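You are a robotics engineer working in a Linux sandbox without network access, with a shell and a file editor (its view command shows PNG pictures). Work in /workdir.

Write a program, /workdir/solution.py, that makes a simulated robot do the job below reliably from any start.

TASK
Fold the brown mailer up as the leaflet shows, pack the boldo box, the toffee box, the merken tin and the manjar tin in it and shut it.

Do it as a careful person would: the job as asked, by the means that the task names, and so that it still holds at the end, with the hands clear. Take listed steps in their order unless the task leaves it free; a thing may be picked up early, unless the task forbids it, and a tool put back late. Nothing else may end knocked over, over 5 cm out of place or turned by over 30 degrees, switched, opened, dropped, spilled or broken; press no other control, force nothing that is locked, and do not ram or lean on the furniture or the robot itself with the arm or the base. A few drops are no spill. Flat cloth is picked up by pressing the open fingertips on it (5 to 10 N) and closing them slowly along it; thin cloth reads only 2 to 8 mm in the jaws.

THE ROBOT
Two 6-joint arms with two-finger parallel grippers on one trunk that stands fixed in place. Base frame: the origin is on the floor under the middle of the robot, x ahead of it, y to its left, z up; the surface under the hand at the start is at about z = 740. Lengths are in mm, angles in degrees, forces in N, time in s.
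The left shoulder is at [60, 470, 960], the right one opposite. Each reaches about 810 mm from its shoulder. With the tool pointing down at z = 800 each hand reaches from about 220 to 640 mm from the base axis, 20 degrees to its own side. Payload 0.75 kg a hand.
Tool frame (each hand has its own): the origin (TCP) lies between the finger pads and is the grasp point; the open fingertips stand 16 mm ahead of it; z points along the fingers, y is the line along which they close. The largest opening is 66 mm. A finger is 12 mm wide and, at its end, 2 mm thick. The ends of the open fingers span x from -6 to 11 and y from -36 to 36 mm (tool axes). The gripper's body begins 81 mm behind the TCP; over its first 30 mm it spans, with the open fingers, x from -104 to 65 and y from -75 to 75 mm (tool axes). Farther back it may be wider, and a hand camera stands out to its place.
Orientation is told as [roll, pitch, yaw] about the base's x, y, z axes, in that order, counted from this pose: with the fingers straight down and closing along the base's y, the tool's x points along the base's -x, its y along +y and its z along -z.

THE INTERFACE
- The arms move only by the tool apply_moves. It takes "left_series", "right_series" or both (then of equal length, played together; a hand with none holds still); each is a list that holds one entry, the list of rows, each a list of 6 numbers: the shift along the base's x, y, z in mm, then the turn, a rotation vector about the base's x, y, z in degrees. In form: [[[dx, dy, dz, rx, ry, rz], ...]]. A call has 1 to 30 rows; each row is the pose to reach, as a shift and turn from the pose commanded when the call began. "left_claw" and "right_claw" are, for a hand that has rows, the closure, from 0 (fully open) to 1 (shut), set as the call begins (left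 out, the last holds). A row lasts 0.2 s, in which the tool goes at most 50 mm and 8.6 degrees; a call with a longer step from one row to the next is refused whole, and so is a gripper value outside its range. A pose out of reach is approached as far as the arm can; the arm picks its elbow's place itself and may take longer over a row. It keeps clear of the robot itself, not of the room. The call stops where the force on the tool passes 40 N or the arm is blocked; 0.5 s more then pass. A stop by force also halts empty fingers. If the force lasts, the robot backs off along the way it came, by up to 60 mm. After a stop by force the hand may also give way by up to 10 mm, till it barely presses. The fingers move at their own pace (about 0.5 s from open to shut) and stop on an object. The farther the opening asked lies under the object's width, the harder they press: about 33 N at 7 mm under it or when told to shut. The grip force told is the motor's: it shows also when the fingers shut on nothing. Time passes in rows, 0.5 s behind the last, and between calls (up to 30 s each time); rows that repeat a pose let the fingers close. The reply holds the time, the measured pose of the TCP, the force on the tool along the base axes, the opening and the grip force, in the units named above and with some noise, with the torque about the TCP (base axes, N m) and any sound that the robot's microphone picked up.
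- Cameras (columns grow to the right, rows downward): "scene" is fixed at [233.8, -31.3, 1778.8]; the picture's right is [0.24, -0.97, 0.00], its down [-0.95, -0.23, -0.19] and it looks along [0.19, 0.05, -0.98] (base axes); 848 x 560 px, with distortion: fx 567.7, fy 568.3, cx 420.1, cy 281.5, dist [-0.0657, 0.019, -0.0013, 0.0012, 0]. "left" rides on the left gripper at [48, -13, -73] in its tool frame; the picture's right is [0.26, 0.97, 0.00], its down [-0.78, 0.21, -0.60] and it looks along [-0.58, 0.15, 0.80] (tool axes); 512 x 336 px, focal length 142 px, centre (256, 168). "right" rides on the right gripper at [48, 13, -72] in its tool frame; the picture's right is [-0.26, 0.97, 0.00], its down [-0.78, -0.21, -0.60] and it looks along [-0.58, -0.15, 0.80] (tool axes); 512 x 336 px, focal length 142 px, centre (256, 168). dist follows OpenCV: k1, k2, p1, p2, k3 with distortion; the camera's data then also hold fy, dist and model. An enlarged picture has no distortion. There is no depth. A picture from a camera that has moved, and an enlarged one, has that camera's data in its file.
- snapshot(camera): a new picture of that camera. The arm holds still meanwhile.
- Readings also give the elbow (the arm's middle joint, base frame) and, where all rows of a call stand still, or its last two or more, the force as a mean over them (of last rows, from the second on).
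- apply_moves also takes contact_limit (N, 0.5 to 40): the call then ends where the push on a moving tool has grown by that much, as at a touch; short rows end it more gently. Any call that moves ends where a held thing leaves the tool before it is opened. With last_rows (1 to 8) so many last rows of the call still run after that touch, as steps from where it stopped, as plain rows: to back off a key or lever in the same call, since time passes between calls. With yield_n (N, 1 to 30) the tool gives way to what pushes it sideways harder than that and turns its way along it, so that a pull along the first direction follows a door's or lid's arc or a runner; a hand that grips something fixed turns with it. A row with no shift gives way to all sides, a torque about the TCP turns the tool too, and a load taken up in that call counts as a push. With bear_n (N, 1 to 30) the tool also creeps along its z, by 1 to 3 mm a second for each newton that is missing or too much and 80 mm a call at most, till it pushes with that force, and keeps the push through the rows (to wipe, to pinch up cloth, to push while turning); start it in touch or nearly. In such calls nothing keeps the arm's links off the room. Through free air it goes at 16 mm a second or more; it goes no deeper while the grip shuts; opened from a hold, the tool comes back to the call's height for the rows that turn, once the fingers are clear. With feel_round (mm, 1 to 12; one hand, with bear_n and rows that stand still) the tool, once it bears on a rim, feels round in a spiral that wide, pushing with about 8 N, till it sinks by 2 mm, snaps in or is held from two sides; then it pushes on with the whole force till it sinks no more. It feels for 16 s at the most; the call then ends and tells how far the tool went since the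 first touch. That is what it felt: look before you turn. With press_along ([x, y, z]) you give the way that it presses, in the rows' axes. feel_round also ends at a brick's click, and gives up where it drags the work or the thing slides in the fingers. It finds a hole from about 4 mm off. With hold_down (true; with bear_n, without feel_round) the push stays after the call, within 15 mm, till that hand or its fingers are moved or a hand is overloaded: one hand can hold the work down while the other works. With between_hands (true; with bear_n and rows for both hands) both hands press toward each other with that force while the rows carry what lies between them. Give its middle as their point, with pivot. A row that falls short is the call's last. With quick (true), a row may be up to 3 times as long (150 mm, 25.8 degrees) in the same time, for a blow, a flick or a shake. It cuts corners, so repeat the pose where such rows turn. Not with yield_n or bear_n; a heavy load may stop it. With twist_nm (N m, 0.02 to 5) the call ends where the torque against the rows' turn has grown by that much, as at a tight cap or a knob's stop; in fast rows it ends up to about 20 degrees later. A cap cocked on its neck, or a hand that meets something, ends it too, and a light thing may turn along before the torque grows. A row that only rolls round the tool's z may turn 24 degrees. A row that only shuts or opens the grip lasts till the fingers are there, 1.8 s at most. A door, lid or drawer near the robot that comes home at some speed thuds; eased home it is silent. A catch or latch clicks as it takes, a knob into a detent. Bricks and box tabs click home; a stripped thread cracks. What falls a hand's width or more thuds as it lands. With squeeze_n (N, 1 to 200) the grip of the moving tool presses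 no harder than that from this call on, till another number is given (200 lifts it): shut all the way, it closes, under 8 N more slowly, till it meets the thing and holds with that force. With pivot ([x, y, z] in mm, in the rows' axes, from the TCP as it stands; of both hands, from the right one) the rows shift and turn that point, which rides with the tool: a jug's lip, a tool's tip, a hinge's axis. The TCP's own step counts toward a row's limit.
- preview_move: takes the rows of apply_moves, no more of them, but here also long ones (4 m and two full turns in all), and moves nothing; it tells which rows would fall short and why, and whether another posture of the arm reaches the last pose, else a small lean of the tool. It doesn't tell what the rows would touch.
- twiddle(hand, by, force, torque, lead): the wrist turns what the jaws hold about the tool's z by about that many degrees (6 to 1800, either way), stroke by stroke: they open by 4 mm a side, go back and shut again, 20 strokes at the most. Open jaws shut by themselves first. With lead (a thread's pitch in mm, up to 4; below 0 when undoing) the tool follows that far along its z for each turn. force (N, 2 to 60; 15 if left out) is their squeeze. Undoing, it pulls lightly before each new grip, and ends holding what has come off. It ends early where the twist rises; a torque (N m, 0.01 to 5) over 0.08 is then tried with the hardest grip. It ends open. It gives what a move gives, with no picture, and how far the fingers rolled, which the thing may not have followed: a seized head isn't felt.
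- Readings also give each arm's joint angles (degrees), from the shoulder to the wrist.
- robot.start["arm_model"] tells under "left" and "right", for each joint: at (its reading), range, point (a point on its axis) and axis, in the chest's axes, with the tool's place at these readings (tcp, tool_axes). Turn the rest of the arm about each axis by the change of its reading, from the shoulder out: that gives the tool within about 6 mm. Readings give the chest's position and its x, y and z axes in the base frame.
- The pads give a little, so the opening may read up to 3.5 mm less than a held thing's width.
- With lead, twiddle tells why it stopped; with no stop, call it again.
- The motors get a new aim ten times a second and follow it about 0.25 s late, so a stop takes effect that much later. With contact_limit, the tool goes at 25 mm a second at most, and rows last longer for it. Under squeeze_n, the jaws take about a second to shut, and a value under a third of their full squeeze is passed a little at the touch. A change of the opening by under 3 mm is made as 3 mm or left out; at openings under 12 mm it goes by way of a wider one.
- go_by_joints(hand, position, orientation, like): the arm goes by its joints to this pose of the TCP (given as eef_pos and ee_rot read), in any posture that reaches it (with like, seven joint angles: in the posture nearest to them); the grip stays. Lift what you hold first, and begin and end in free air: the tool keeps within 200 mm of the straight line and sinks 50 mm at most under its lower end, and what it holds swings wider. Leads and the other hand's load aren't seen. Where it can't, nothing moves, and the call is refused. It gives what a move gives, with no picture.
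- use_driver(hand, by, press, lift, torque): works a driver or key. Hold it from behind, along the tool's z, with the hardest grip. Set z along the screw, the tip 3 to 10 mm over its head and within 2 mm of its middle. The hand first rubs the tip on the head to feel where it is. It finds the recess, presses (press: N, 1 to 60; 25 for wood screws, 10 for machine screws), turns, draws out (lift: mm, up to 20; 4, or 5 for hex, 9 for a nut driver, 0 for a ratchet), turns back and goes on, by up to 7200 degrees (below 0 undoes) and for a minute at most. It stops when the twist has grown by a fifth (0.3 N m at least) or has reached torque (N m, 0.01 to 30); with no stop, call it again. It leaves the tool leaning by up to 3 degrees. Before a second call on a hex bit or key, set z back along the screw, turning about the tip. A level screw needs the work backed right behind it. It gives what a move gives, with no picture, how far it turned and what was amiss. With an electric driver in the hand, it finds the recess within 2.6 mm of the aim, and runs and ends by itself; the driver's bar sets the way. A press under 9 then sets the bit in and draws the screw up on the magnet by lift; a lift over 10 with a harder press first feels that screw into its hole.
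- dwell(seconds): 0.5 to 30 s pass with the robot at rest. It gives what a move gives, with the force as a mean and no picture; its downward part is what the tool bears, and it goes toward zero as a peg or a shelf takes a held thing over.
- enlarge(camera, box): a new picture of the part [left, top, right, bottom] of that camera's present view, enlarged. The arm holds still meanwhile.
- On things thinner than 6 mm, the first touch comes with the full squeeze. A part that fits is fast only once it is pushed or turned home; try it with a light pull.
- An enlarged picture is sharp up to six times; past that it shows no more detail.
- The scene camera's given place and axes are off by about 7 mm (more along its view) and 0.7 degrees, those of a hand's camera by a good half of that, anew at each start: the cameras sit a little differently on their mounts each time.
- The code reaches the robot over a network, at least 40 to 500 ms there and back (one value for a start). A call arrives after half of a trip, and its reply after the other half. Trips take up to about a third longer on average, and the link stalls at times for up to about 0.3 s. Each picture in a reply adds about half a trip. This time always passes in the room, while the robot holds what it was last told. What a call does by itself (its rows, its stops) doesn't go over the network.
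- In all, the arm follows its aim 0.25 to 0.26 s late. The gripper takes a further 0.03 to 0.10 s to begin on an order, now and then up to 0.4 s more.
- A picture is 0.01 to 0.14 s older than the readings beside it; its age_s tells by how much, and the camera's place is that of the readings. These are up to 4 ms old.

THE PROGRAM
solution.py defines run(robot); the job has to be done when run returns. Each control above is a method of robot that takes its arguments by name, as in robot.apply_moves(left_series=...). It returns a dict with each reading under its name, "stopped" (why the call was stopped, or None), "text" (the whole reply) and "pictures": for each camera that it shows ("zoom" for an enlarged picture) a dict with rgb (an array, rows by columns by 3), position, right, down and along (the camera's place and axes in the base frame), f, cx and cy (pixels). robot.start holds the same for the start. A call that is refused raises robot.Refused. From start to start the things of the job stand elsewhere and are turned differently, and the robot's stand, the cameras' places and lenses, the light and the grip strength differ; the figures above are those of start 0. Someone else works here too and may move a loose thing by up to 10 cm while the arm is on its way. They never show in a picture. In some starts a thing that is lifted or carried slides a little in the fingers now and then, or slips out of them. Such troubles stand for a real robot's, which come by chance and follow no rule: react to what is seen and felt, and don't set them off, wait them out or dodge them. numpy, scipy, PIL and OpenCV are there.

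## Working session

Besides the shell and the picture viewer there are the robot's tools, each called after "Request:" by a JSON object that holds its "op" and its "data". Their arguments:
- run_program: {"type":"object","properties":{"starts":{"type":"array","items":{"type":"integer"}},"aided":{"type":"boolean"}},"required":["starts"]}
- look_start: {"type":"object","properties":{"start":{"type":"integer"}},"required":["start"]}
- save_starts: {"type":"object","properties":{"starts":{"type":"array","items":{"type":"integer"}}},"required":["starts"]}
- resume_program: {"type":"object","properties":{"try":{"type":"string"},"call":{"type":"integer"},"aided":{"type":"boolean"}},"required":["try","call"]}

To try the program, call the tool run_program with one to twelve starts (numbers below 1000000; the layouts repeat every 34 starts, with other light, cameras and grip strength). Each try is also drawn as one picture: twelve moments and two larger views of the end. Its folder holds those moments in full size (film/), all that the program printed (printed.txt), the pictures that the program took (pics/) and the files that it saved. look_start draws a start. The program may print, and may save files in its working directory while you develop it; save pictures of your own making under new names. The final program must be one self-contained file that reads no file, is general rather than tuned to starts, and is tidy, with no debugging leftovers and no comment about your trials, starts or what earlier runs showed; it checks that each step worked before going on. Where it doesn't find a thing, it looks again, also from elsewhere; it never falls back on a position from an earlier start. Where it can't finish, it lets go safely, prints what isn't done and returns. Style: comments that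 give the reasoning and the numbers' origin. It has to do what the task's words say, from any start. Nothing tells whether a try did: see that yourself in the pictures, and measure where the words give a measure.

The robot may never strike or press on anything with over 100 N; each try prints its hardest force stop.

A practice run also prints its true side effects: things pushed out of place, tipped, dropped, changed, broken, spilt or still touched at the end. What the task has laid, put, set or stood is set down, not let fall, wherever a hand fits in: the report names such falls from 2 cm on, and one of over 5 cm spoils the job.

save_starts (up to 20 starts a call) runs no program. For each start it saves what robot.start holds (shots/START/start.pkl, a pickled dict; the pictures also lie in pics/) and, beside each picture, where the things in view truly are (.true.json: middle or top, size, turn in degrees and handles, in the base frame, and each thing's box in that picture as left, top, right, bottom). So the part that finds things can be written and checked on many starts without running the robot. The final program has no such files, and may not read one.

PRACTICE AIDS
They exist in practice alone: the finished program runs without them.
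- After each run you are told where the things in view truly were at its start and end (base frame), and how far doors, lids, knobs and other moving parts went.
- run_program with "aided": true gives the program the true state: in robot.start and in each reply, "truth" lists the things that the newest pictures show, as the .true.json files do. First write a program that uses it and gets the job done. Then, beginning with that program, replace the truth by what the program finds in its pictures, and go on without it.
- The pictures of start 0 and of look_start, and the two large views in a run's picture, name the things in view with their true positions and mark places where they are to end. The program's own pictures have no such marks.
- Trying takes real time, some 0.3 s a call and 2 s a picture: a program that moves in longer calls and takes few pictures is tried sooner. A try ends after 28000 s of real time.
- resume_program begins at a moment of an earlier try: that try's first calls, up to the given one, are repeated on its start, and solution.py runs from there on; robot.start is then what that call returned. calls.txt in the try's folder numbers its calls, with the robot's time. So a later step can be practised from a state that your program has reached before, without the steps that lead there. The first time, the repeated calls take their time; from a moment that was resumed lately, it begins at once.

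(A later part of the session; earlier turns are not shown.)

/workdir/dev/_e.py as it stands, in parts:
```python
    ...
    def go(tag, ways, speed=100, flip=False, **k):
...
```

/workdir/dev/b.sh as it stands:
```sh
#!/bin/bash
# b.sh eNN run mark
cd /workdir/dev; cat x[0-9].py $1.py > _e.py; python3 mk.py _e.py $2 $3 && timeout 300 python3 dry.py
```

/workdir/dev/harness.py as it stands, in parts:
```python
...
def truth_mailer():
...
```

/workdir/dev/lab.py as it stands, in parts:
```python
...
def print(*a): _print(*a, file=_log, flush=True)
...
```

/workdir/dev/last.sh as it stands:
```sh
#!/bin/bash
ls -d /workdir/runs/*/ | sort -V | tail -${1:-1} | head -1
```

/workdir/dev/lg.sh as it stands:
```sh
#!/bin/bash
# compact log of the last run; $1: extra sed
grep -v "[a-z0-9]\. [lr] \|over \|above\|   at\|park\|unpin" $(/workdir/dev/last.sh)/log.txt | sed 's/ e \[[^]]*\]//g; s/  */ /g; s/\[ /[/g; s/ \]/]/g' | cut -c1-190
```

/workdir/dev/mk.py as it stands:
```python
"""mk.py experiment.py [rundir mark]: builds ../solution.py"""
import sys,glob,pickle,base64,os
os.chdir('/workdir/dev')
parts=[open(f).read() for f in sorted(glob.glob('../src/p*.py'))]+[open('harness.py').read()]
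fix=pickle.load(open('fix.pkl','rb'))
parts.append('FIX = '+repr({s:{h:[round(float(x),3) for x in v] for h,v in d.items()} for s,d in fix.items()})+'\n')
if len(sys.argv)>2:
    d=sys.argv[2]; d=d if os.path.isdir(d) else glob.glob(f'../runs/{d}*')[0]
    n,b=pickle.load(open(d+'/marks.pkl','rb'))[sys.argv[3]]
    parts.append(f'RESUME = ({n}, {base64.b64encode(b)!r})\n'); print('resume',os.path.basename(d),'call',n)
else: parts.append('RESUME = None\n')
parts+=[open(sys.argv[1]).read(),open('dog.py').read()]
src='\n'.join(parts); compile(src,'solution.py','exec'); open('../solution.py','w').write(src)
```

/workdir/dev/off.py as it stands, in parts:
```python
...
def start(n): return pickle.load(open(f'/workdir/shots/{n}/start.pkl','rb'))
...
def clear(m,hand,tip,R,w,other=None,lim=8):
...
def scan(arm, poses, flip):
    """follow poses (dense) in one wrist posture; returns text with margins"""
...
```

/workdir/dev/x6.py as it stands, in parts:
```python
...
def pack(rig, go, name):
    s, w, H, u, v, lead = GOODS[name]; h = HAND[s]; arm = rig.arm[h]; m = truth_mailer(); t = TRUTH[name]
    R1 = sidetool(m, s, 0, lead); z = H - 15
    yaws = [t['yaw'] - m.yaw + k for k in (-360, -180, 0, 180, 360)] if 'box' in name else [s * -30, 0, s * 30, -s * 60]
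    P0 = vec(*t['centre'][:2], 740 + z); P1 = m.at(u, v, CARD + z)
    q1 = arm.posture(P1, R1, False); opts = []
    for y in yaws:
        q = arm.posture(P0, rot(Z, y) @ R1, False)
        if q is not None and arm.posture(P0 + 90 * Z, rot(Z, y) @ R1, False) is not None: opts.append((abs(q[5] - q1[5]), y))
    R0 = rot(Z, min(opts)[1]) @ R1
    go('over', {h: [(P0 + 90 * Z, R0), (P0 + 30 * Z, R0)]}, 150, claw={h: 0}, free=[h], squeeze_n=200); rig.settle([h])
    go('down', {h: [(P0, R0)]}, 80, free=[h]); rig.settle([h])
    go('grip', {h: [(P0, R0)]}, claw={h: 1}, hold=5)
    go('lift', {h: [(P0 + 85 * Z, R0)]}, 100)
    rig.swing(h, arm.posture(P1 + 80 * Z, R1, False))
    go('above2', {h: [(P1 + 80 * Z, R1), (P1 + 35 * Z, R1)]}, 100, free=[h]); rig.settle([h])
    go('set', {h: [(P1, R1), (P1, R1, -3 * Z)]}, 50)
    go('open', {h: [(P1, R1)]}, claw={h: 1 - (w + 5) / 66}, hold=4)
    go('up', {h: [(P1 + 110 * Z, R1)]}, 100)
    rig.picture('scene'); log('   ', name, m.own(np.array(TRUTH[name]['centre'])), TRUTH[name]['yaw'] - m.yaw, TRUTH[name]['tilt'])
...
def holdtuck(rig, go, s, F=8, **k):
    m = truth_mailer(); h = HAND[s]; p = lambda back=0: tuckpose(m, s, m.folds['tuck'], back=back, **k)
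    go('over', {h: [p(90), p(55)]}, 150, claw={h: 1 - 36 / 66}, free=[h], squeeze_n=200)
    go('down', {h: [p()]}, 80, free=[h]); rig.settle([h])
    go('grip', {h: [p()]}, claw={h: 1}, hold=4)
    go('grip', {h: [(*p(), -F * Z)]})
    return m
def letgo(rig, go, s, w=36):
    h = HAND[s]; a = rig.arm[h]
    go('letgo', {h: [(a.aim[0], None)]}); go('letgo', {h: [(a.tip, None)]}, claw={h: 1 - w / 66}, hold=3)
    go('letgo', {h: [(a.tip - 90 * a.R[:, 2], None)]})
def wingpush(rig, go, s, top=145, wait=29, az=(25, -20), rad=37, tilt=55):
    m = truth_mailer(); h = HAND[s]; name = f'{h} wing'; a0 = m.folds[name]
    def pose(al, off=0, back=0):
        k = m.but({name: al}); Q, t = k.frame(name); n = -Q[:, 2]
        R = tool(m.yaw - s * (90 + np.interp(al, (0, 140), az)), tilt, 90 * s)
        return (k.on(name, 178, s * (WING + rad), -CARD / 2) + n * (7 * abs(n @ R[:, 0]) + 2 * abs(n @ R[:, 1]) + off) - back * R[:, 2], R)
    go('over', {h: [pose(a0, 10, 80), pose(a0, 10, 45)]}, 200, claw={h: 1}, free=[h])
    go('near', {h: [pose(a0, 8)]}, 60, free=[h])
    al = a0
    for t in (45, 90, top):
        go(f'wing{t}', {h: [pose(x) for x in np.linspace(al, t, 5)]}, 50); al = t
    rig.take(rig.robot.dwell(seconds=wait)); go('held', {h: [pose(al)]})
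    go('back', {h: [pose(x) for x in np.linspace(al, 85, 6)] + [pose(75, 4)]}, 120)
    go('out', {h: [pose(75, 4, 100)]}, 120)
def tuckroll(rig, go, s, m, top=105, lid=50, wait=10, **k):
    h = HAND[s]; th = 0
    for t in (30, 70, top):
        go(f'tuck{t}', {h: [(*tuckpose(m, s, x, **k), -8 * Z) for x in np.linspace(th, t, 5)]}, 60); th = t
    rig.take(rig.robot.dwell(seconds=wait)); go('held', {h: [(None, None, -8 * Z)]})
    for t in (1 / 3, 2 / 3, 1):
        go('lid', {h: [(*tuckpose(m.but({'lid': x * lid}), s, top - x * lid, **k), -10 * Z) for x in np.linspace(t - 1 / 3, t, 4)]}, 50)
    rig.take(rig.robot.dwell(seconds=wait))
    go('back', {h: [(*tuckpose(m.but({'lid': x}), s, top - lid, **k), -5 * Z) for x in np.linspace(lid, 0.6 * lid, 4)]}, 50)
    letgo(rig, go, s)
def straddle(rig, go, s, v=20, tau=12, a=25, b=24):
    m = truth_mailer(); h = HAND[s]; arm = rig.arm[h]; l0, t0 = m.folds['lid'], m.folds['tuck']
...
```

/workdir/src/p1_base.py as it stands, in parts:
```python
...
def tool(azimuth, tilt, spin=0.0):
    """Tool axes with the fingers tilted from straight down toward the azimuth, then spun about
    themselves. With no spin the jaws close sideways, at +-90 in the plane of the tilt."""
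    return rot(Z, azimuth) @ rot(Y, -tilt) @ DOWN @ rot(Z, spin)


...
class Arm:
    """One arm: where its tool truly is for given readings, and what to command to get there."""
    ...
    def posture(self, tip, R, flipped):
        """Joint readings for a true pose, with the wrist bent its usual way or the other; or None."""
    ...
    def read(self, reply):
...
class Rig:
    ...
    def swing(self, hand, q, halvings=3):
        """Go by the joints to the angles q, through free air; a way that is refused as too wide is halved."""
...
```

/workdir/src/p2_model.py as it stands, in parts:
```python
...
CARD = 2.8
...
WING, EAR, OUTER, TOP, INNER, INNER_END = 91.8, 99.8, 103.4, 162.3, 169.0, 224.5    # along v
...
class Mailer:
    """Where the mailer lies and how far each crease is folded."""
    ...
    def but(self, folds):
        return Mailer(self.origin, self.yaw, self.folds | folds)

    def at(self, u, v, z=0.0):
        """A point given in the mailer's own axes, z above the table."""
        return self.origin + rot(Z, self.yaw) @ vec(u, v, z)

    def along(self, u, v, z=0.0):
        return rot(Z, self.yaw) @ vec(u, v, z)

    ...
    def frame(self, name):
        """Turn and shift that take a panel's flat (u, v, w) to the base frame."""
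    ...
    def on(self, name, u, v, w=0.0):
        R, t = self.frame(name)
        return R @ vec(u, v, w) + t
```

```bash
cd /workdir/dev; python3 - <<'E'
s=open('x6.py').read()
s=s.replace("""    rig.swing(h, arm.posture(P1 + 80 * Z, R1, False))
""","""    via = m.at(-25, s * 240, 100); rig.swing(h, arm.posture(via, R1, False))
""")
s=s.replace("go('up', {h: [(P1 + 110 * Z, R1)]}, 100)","go('up', {h: [(P1 + 70 * Z, R1), (via, R1)]}, 150)")
s=s.replace("""    go('over', {h: [p(90), p(55)]}, 150, claw={h: 1 - 36 / 66}, free=[h], squeeze_n=200)
""","""    go('over', {h: [(p(20)[0] + m.along(0, s * 130), p()[1]), (p(12)[0] + m.along(0, s * 75), p()[1])]}, 150, claw={h: 1 - 36 / 66}, free=[h], squeeze_n=200)
""")
s=s.replace("""def letgo(rig, go, s, w=36):""","""def letgo(rig, go, s, w=36, side=True):""")
s=s.replace("""    go('letgo', {h: [(a.tip - 90 * a.R[:, 2], None)]})""","""    out = truth_mailer().along(0, s); go('letgo', {h: [(a.tip - 15 * a.R[:, 2] + 50 * out, None), (a.tip - 20 * a.R[:, 2] + 130 * out, None)] if side else [(a.tip - 55 * a.R[:, 2], None), (a.tip - 55 * a.R[:, 2] + 130 * out, None)]})""")
s=s.replace("""    letgo(rig, go, s)
def straddle""","""    letgo(rig, go, s, side=False)
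def straddle""")
open('x6.py','w').write(s)
E
WATCH=lid,tuck,wing,front,back,outer,inner,top ./b.sh e32 078 in
```

```text
resume 078_start23 call 391
EXC  ~~~~~~~~~~^^^^^^^^^^^^^^^^^^^^
  File "solution.py", line 332, in travel
    raise Failed(f'the {hand} hand cannot reach {np.round(tip)}')
sol.Failed: the right hand cannot reach [ 507. -189.  908.]

    raise Failed(f'the {hand} hand cannot reach {np.round(tip)}')
sol.Failed: the right hand cannot reach [ 507. -189.  908.]


['down', 'grip', 'grip']
402 up r {'fing+/right top': 5, 'fing+/right inner': 5}
449 grip r {'fing+/tuck': -1, 'fing-/tuck': -1}
453 near l {'fing+/left wing': 6}
454 wing45 l {'fing+/left wing': -10, 'fing-/left wing': -8}
456 wing90 l {'fing+/left wing': 0, 'fing-/left wing': 0}
465 letgo r {'fing+/tuck': -1, 'fing-/tuck': -1}
467 letgo r {'fing+/tuck': -1, 'fing-/tuck': -1}
479 grip l {'fing+/tuck': -1, 'fing-/tuck': -1}
```

```bash
cd /workdir/dev; cat > _t.py <<'E'
exec(open('off.py').read()); exec(open('x5.py').read()); exec(open('x6.py').read())
S=start(23); a=Arm('left',S); s=1
def pose(m,al,tilt,az,spin,back=0,rad=37):
    name='left wing'; k = m.but({name: al}); Q, t = k.frame(name); n = -Q[:, 2]
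    R = tool(m.yaw - s * (90 + np.interp(al, (0, 140), az)), tilt, spin * s)
    return (k.on(name, 178, s * (WING + rad), -CARD / 2) + n * (7 * abs(n @ R[:, 0]) + 2 * abs(n @ R[:, 1])) - back * R[:, 2], R)
m=Mailer((400,0,740),0,{'back':89,'front':89})
for tilt in (45,60,80):
  for az in ((25,-20),(10,-10)):
   for spin in (90,-90,0,180):
    P=[pose(m,0,tilt,az,spin,b) for b in (70,35)]+[pose(m,t,tilt,az,spin) for t in range(0,146,10)]
    r=[scan(a,P,f) for f in (False,True)]
    if any(x.startswith('ok') for x in r): print(tilt,az,spin,r,'|',clear(m.but({'left wing':140}),'left',*P[-1],0,lim=10),'|',clear(m,'left',*P[2],0,lim=10))
E
timeout 280 python3 _t.py
```

```text
45 (25, -20) 90 ['BAD margin -7(q6) |q5|>23 q3>70', 'ok  margin 23(q5) |q5|>23 q3>70'] | fing+/left wing -0, fing-/left wing 1 | fing+/left wing -4, fing-/left wing 0
45 (25, -20) -90 ['ok  margin 28(q2) |q5|>24 q3>68', 'BAD margin -7(q6) |q5|>24 q3>68'] | fing+/left wing 1, fing-/left wing -0 | fing+/left wing 0, fing-/left wing -4
45 (25, -20) 0 ['ok  margin 29(q2) |q5|>23 q3>70', 'ok  margin 23(q5) |q5|>23 q3>70'] | fing+/left wing -0, fing-/left wing 1 | fing+/left wing 2, fing-/left wing -4
45 (25, -20) 180 ['ok  margin 29(q2) |q5|>23 q3>70', 'ok  margin 23(q5) |q5|>23 q3>70'] | fing+/left wing 1, fing-/left wing -0 | fing+/left wing -4, fing-/left wing 2
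45 (10, -10) 90 ['BAD margin -1(q6) |q5|>33 q3>87', 'ok  margin 36(q2) |q5|>33 q3>87'] | fing+/lid 8, fing+/tuck 7, fing+/left wing -0, fing-/left wing 1 | fing+/left wing -6, fing-/left wing -3
45 (10, -10) -90 ['ok  margin 35(q2) |q5|>33 q3>86', 'BAD margin -2(q6) |q5|>33 q3>86'] | fing+/left wing 1, fing-/lid 8, fing-/tuck 7, fing-/left wing -0 | fing+/left wing -3, fing-/left wing -6
45 (10, -10) 0 ['ok  margin 36(q2) |q5|>33 q3>88', 'ok  margin 36(q2) |q5|>33 q3>88'] | fing+/tuck 8, fing+/left wing -0, fing-/left wing 1 | fing+/left wing 2, fing-/left wing -7
45 (10, -10) 180 ['ok  margin 36(q2) |q5|>33 q3>88', 'ok  margin 36(q2) |q5|>33 q3>88'] | fing+/left wing 1, fing-/tuck 8, fing-/left wing -0 | fing+/left wing -7, fing-/left wing 2
60 (25, -20) 90 ['ok  margin 23(q6) |q5|>32 q3>71', 'ok  margin 18(q5) |q5|>32 q3>71'] | fing+/left wing -0, fing-/left wing 1 | fing+/left wing -1, fing-/left wing 0
60 (25, -20) -90 ['ok  margin 23(q2) |q5|>32 q3>69', 'ok  margin 17(q5) |q5|>32 q3>69'] | fing+/left wing 1, fing-/left wing -0 | fing+/left wing 0, fing-/left wing -1
60 (25, -20) 0 ['ok  margin 25(q2) |q5|>32 q3>71', 'ok  margin 18(q5) |q5|>32 q3>71'] | fing+/left wing -0, fing-/left wing 1 | fing+/left wing 2, fing-/left wing -2
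60 (25, -20) 180 ['ok  margin 24(q2) |q5|>32 q3>71', 'ok  margin 18(q5) |q5|>32 q3>71'] | fing+/left wing 1, fing-/left wing -0 | fing+/left wing -2, fing-/left wing 2
60 (10, -10) 90 ['ok  margin 26(q6) |q5|>40 q3>90', 'ok  margin 32(q2) |q5|>40 q3>90'] | fing+/left wing -0, fing-/left wing 1 | fing+/left wing -4, fing-/left wing -2
60 (10, -10) -90 ['ok  margin 31(q2) |q5|>40 q3>89', 'ok  margin 25(q6) |q5|>40 q3>89'] | fing+/left wing 1, fing-/left wing -0 | fing+/left wing -2, fing-/left wing -4
60 (10, -10) 0 ['ok  margin 33(q2) |q5|>40 q3>91', 'ok  margin 33(q2) |q5|>40 q3>91'] | fing+/left wing -0, fing-/left wing 1 | fing+/left wing 2, fing-/left wing -6
60 (10, -10) 180 ['ok  margin 32(q2) |q5|>40 q3>91', 'ok  margin 32(q2) |q5|>40 q3>91'] | fing+/left wing 1, fing-/left wing -0 | fing+/left wing -6, fing-/left wing 2
80 (25, -20) 90 ['ok  margin 14(q2) |q5|>59 q3>68', 'ok  margin 8(q5) |q5|>59 q3>68'] | fing+/left wing -0, fing-/left wing 0 | fing+/left wing -0, fing-/left wing 0
80 (25, -20) -90 ['ok  margin 13(q2) |q5|>59 q3>66', 'ok  margin 8(q5) |q5|>59 q3>66'] | fing+/left wing 0, fing-/left wing -0 | fing+/left wing 0, fing-/left wing -0
80 (25, -20) 0 ['ok  margin 14(q6) |q5|>58 q3>68', 'ok  margin 8(q5) |q5|>58 q3>68'] | fing+/left wing -0, fing-/left wing 1 | fing+/left wing 2, fing-/left wing -0
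80 (25, -20) 180 ['ok  margin 14(q2) |q5|>59 q3>68', 'ok  margin 8(q5) |q5|>59 q3>68'] | fing+/left wing 1, fing-/left wing -0 | fing+/left wing -0, fing-/left wing 2
80 (10, -10) 90 ['ok  margin 23(q2) |q5|>62 q3>91', 'ok  margin 21(q5) |q5|>62 q3>90'] | fing+/left wing -0, fing-/left wing 0 | fing+/left wing -2, fing-/left wing -2
80 (10, -10) -90 ['ok  margin 23(q2) |q5|>62 q3>89', 'ok  margin 21(q5) |q5|>62 q3>89'] | fing+/left wing 0, fing-/left wing -0 | fing+/left wing -2, fing-/left wing -2
80 (10, -10) 0 ['ok  margin 22(q6) |q5|>61 q3>91', 'ok  margin 21(q5) |q5|>61 q3>91'] | fing+/left wing -0, fing-/left wing 1 | fing+/left wing 2, fing-/left wing -4
80 (10, -10) 180 ['ok  margin 23(q2) |q5|>62 q3>91', 'ok  margin 21(q5) |q5|>62 q3>91'] | fing+/left wing 1, fing-/left wing -0 | fing+/left wing -4, fing-/left wing 2
```

```bash
cd /workdir/dev; sed -i 's/az=(25, -20), rad=37, tilt=55/az=(22, -15), rad=37, tilt=62/; s/np.interp(al, (0, 140), az)), tilt, 90 \* s)/np.interp(al, (0, 140), az)), tilt, 0)/' x6.py; WATCH=lid,tuck,wing,front,back,outer,inner,top ./b.sh e32 078 in | cut -c1-150
```

```text
resume 078_start23 call 391
--- mark tuck at call 520

['letgo', 'letgo', 'up']
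402 up r {'fing+/right top': 5, 'fing+/right inner': 5}
449 grip r {'fing+/tuck': -1, 'fing-/tuck': -1}
453 near l {'fing-/left wing': 5}
454 wing45 l {'fing+/left wing': -5, 'fing-/left wing': -3}
456 wing90 l {'fing+/left wing': 4}
465 letgo r {'fing+/tuck': -1, 'fing-/tuck': -1}
467 letgo r {'fing+/tuck': -1, 'fing-/tuck': -1}
479 grip l {'fing+/tuck': -1, 'fing-/tuck': -1}
483 near r {'fing+/right wing': 5}
484 wing45 r {'fing+/right wing': -2, 'fing-/right wing': -5}
496 tuck30 l {'fing+/tuck': -8, 'fing-/tuck': -1}
498 tuck70 l {'fing+/tuck': 4, 'fing-/tuck': 5}
504 lid l {'rail/front': 5}
506 lid l {'rail/front': 5}
508 lid l {'wrist/plate': -18}
511 back l {'wrist/plate': -14}
```

```bash
cd /workdir/dev; sed -i 's/top=105, lid=50, wait=10/top=105, lid=42, wait=10/; s/s, top - x \* lid, \*\*k)/s, top - x * (lid + 12), **k)/; s/s, top - lid, \*\*k)/s, top - lid - 12, **k)/' x6.py; WATCH=lid,tuck,wing,front,back,outer,inner,top ./b.sh e32 078 in | cut -c1-150 | grep -v fing
```

```text
resume 078_start23 call 391
--- mark tuck at call 520

['letgo', 'letgo', 'up']
```

Request:
{"op": "resume_program", "data": {"try": "078_start23", "call": 391, "aided": true}}

```text
start 23: the program ran to its end; ended at 1262 s after 171 calls; force stops 0; side effects: none; picture: runs/079_start23/film.png
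truly, at the start (base frame, mm): brown mailer middle [358.0, -11.0, 741.0], turned -96.0 degrees; boldo box middle [606.0, 305.0, 755.0], turned 84.0 degrees; brown mailer inside top [362.0, -12.0, 743.0], turned -96.0 degrees; toffee box middle [384.0, 352.0, 751.0], turned 166.0 degrees; merken tin middle [440.0, -312.0, 755.0], turned -35.0 degrees; manjar tin middle [524.0, -247.0, 755.0], turned -176.0 degrees; brown mailer left inner wall middle [379.0, 186.0, 741.0], turned to 0.0 degrees (shut 90.0, open 0.0); brown mailer right outer wall middle [343.0, -143.0, 741.0], turned to -0.0 degrees (shut 90.0, open 0.0); brown mailer left wall top middle [376.0, 154.0, 741.0], turned to 0.0 degrees (shut 90.0, open 0.0); brown mailer right wall top middle [340.0, -176.0, 741.0], turned to 0.0 degrees (shut 90.0, open 0.0); brown mailer right front ear middle [260.0, -126.0, 741.0], turned to -0.0 degrees (shut 90.0, open 0.0); brown mailer left outer wall middle [372.0, 121.0, 741.0], turned to -0.0 degrees (shut 90.0, open 0.0); brown mailer right inner wall middle [336.0, -208.0, 741.0], turned to 0.0 degrees (shut 90.0, open 0.0); brown mailer right back ear middle [428.0, -145.0, 741.0], turned to 0.0 degrees (shut 90.0, open 0.0); brown mailer left front ear middle [287.0, 122.0, 741.0], turned to -0.0 degrees (shut 90.0, open 0.0); brown mailer left back ear middle [455.0, 104.0, 741.0], turned to 0.0 degrees (shut 90.0, open 0.0)
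truly, at the end (base frame, mm): brown mailer middle [405.0, -3.0, 741.0], turned -89.0 degrees; boldo box middle [410.0, 46.0, 758.0], turned 1.0 degrees; brown mailer inside top [409.0, -3.0, 743.0], turned -89.0 degrees; toffee box middle [415.0, -3.0, 766.0], turned 7.0 degrees; merken tin middle [379.0, -58.0, 758.0], turned -4.0 degrees; manjar tin middle [431.0, -45.0, 758.0], turned 144.0 degrees; brown mailer tuck flap middle [392.0, -3.0, 908.0], turned to 51.3 degrees (shut 90.0, open 0.0); brown mailer right lid wing middle [420.0, -96.0, 843.0], turned to 86.6 degrees (shut 90.0, open 0.0); brown mailer right wall top middle [407.0, -103.0, 801.0], turned to 81.0 degrees (shut 90.0, open 0.0); brown mailer lid middle [439.0, -3.0, 851.0], turned to 23.1 degrees (shut 90.0, open 0.0); brown mailer right front ear middle [375.0, -104.0, 770.0], turned to 89.5 degrees (shut 90.0, open 0.0); brown mailer right outer wall middle [407.0, -107.0, 771.0], turned to 89.6 degrees (shut 90.0, open 0.0); brown mailer right inner wall middle [407.0, -99.0, 773.0], turned to 98.2 degrees (shut 90.0, open 0.0); brown mailer right back ear middle [438.0, -103.0, 769.0], turned to 89.5 degrees (shut 90.0, open 0.0); brown mailer front wall middle [349.0, -4.0, 771.0], turned to 89.6 degrees (shut 90.0, open 0.0); brown mailer left lid wing middle [418.0, 90.0, 843.0], turned to 86.4 degrees (shut 90.0, open 0.0)
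truly, parts that move: brown mailer left inner wall turns from 90 (shut) to 0 (open) degrees: 0 at the start, 0 to 99.2 on the way, 94.9 at the end; brown mailer right outer wall turns from 90 (shut) to 0 (open) degrees: -0 at the start, -0 to 90.4 on the way, 89.6 at the end; brown mailer left wall top turns from 90 (shut) to 0 (open) degrees: 0 at the start, 0 to 84.4 on the way, 84.4 at the end; brown mailer right wall top turns from 90 (shut) to 0 (open) degrees: 0 at the start, 0 to 136.8 on the way, 81 at the end; brown mailer right front ear turns from 90 (shut) to 0 (open) degrees: -0 at the start, -0 to 94.4 on the way, 89.5 at the end; brown mailer left outer wall turns from 90 (shut) to 0 (open) degrees: -0 at the start, -0 to 90.3 on the way, 89.6 at the end; brown mailer right inner wall turns from 90 (shut) to 0 (open) degrees: 0 at the start, -0.1 to 107.6 on the way, 98.2 at the end; brown mailer right back ear turns from 90 (shut) to 0 (open) degrees: 0 at the start, 0 to 94.4 on the way, 89.5 at the end
```

```bash
cd /workdir; dev/lg.sh | sed 's/ [LR]\(fear\|bear\|out\|top\|in\)=[0-9]*//g; s/(o [^)]*)//' | cut -c1-150; ls $(dev/last.sh)/pics | grep zoom.png
```

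```text
[398] down r [60.1 -244. 18.2] F [-3 -3 4] w66 | [402. -1.] 0.0 0 f=89 b=89
[402] grip r [60.8 -244.1 15.] F [1 1 5] w49 | [402. -1.] 0.0 0 f=89 b=89
[403] lift r [59.8 -245.1 96.4] F [1 -1 -9] w49 | [402. -1.] 0.0 0 f=89 b=89
[409] set r [25.9 -46.1 17.5] F [1 0 10] w49 | [402. -3.] 0.0 0 f=89 b=89
[410] open r [30.5 -39.4 21.4] F [6 8 -6] w55 | [400. -7.] 1.0 0 f=89 b=89
[411] up r [-27.2 -232.9 98.4] F [7 8 -4] w55 | [400. -7.] 1.0 0 f=89 b=89
 manjar tin [26. -47. 18.] 150.0 0
[418] down r [33.4 -304.7 14.1] F [1 -1 5] w66 | [400. -7.] 1.0 0 f=89 b=89
[422] grip r [34.2 -305.5 16.6] F [-9 -4 6] w40 | [400. -7.] 1.0 0 f=89 b=89
[423] lift r [34.6 -305.4 99.7] F [0 0 -8] w40 | [400. -7.] 1.0 0 f=89 b=89
[428] set r [-26.5 -47.9 19.2] F [-7 -7 7] w40 | [400. -7.] 1.0 0 f=89 b=89
[429] open r [-25.6 -46.2 20.9] F [1 2 -6] w48 | [400. -7.] 1.0 0 f=89 b=89
[430] up r [-28.2 -240.8 102.5] F [7 5 -4] w48 | [400. -7.] 1.0 0 f=89 b=89
 merken tin [-25.9 -48.6 18.] -5.0 0
[439] down l [210.2 309.8 13.6] F [-13 5 4] w66 | [400. -7.] 1.0 0 f=89 b=89
[443] grip l [212.6 310. 15.5] F [-20 8 3] w40 | [400. -7.] 1.0 0 f=89 b=89
[444] lift l [214.1 310.1 103.] F [-1 1 -7] w40 | [400. -7.] 1.0 0 f=89 b=89
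[450] set l [5.2 50.5 22.9] F [-5 7 12] w40 | [401. -8.] 1.0 0 f=89 b=89
[451] open l [5.1 45.9 19.6] F [2 -2 -6] w47 | [400. -5.] 1.0 0 f=89 b=89
[452] up l [-22. 233.2 98.8] F [8 -8 -4] w47 | [400. -5.] 1.0 0 f=89 b=89
 boldo box [4.9 50.9 18.] 0.0 0
[461] down l [-9.9 358.2 8.6] F [1 -1 4] w66 | [400. -5.] 1.0 0 f=89 b=89
[465] grip l [-8.6 355.9 7.9] F [8 -4 8] w39 | [400. -5.] 1.0 0 f=89 b=89
[466] lift l [-12.7 359.7 91.9] F [-1 1 -9] w39 | [400. -5.] 1.0 0 f=89 b=89
[472] set l [12. -11.6 39.2] F [-2 2 27] w39 | [400. -5.] 1.0 0 f=89 b=89
[473] open l [10.8 -11.5 32.4] F [1 -5 2] w45 | [400. -5.] 1.0 0 f=89 b=89
[474] up l [-23.8 234.2 102.8] F [8 -8 -3] w45 | [400. -5.] 1.0 0 f=89 b=89
 toffee box [10. -0.2 26.] 5.0 55
--- mark packed at call 478
[482] down r [62.6 -36.9 183.1] F [-17 -15 -4] w36 | [400. -5.] 1.0 0 f=89 b=89
[486] grip r [58.4 -35.2 185.1] F [-2 -1 -7] w2 | [402. -5.] 1.0 1 f=89 b=89 lid=-2
[487] grip r [57.9 -35.7 183.5] F [-2 -2 10] w2 | [402. -5.] 1.0 0 f=89 b=89
[491] near l [72.4 130.4 123.2] F [3 0 3] w0 | [402. -5.] 1.0 0 f=89 b=89
[493] wing45 l [49.9 131. 122.6] F [15 -2 -7] w0 | [399. -7.] 2.0 0 f=89 b=89 Lwing=18
[495] wing90 l [35.2 105.6 121.6] F [12 -2 -7] w0 | [399. -7.] 2.0 0 f=89 b=90 Lwing=67
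[496] wing145 l [36.5 66. 120.6] F [-6 6 4] w0 | [399. -7.] 2.0 0 f=89 b=90 Lwing=143
[499] held l [37.4 65.3 120.2] F [-2 2 2] w0 | [400. -7.] 2.0 0 f=90 b=89 Lwing=144
[500] back l [27. 112.7 122.2] F [-10 4 3] w0 | [400. -7.] 1.0 0 f=90 b=89 Lwing=86
[502] out l [28.5 200.4 168.9] F [12 -3 -6] w0 | [400. -7.] 1.0 0 f=90 b=89 Lwing=86
[504] letgo r [60.2 -35.6 183.4] F [10 8 -5] w2 | [402. -5.] 1.0 0 f=90 b=89 Lwing=86
[506] letgo r [58.7 -34.6 185.3] F [-16 -13 -3] w36 | [403. -5.] 1.0 0 f=90 b=89 Lwing=86
[508] letgo r [57.5 -171.1 205.7] F [17 10 0] w36 | [403. -5.] 1.0 0 f=90 b=89 Lwing=86
--- mark w1 at call 511
[515] down l [61.9 33.9 182.8] F [-18 16 -5] w36 | [403. -5.] 1.0 0 f=90 b=89 Lwing=86
[519] grip l [60.2 35.6 183.7] F [-17 16 -1] w2 | [403. -5.] 1.0 0 f=90 b=89 Lwing=86
[520] grip l [60. 35.5 183.6] F [5 -5 13] w2 | [403. -5.] 1.0 0 f=90 b=89 Lwing=86
[524] near r [71.5 -129.7 122.3] F [3 0 4] w0 | [403. -5.] 1.0 0 f=90 b=89 Lwing=86
[526] wing45 r [46.9 -129.6 124.3] F [16 3 -2] w0 | [402. -5.] 1.0 0 f=90 b=89 Lwing=86 Rwing=22
[528] wing90 r [32.2 -107.2 124.2] F [13 2 -7] w0 | [402. -5.] 1.0 0 f=90 b=90 Lwing=86 Rwing=68
[529] wing145 r [32.8 -66.5 123.] F [-10 -8 4] w0 | [402. -5.] 1.0 0 f=90 b=90 Lwing=86 Rwing=142
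[532] held r [33.7 -66.1 122.7] F [-2 -2 2] w0 | [403. -4.] 1.0 0 f=90 b=90 Lwing=86 Rwing=145
[533] back r [27.4 -112.3 124.7] F [-10 -3 4] w0 | [403. -4.] 1.0 0 f=90 b=90 Lwing=86 Rwing=87
[535] out r [28. -200.6 171.1] F [10 3 -6] w0 | [403. -4.] 1.0 0 f=90 b=90 Lwing=86 Rwing=87
--- mark w2 at call 536
[538] tuck30 l [46.7 36.1 181.8] F [8 -10 5] w2 | [406. -6.] 0.0 0 f=90 b=90 lid=3 tuck=22 Lwing=86 Rwing=87
[540] tuck70 l [40.4 34.6 174.9] F [0 -2 10] w2 | [407. -6.] 1.0 0 f=90 b=90 lid=3 tuck=66 Lwing=86 Rwing=87
[541] tuck105 l [39.1 34.5 166.8] F [-5 6 12] w2 | [407. -6.] 0.0 0 f=90 b=90 lid=3 tuck=101 Lwing=86 Rwing=
[544] held l [38.9 34.3 166.9] F [-3 4 11] w2 | [408. -6.] 0.0 0 f=90 b=89 lid=2 tuck=102 Lwing=86 Rwing=87
[546] lid l [10.5 34.5 163.4] F [4 -11 0] w2 | [407. -6.] 0.0 0 f=90 b=91 lid=15 tuck=84 Lwing=86 Rwing=87
[548] lid l [-13.6 34.3 154.7] F [2 -11 0] w2 | [407. -5.] 0.0 0 f=90 b=91 lid=28 tuck=66 Lwing=86 Rwing=87
[550] lid l [-35.3 33.3 139.8] F [2 -9 -1] w2 | [407. -4.] 0.0 0 f=90 b=91 lid=42 tuck=49 Lwing=88 Rwing=88
[552] back l [-5.7 34.3 162.8] F [-2 3 0] w2 | [406. -3.] 1.0 0 f=90 b=91 lid=25 tuck=50 Lwing=86 Rwing=87
[554] letgo l [-3.8 34.7 164.] F [1 1 -2] w2 | [406. -3.] 1.0 0 f=90 b=91 lid=23 tuck=51 Lwing=86 Rwing=87
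[556] letgo l [-2.5 35.5 164.] F [3 -11 -8] w36 | [405. -3.] 1.0 0 f=90 b=91 lid=23 tuck=51 Lwing=86 Rwing=8
[558] letgo l [-53.7 181.3 178.9] F [3 -9 -8] w36 | [405. -3.] 1.0 0 f=90 b=91 lid=23 tuck=51 Lwing=86 Rwing
[560] up l [110.8 498.7 462.9] F [1 0 -6] w36 | [405. -3.] 1.0 0 f=90 b=91 lid=23 tuck=51 Lwing=86 Rwing=87
--- mark tuck at call 561
537_zoom.png
622_zoom.png
```

```bash
cd /workdir; ls; ls dev src; wc -l src/*.py dev/x*.py
```

```text
dev
pics
runs
shots
solution.py
src
start0
tmp
dev:
_e.py
_t.py
_u.py
an1.py
an2.py
an3.py
an4.py
an5.py
an6.py
b.sh
cal_off.py
dog.py
dry.py
e1.py
e10.py
e11.py
e12.py
e13.py
e14.py
e15.py
e16.py
e17.py
e18.py
e19.py
e2.py
e20.py
e21.py
e22.py
e23.py
e24.py
e25.py
e26.py
e27.py
e28.py
e29.py
e3.py
e30.py
e31.py
e32.py
e4.py
e5.py
e6.py
e7.py
e8.py
e9.py
fix.pkl
fric.pkl
handpic.py
harness.py
ikpart.py
kin.py
lab.py
last.sh
lg.sh
mk.py
mont.py
off.py
plan.py
truevsread.pkl
vis0.py
x0.py
x1.py
x2.py
x3.py
x4.py
x5.py
x6.py

src:
p1_base.py
p2_model.py
  347 src/p1_base.py
   73 src/p2_model.py
   20 dev/x0.py
   33 dev/x1.py
   91 dev/x2.py
   27 dev/x3.py
  111 dev/x4.py
   59 dev/x5.py
   83 dev/x6.py
  844 total
```

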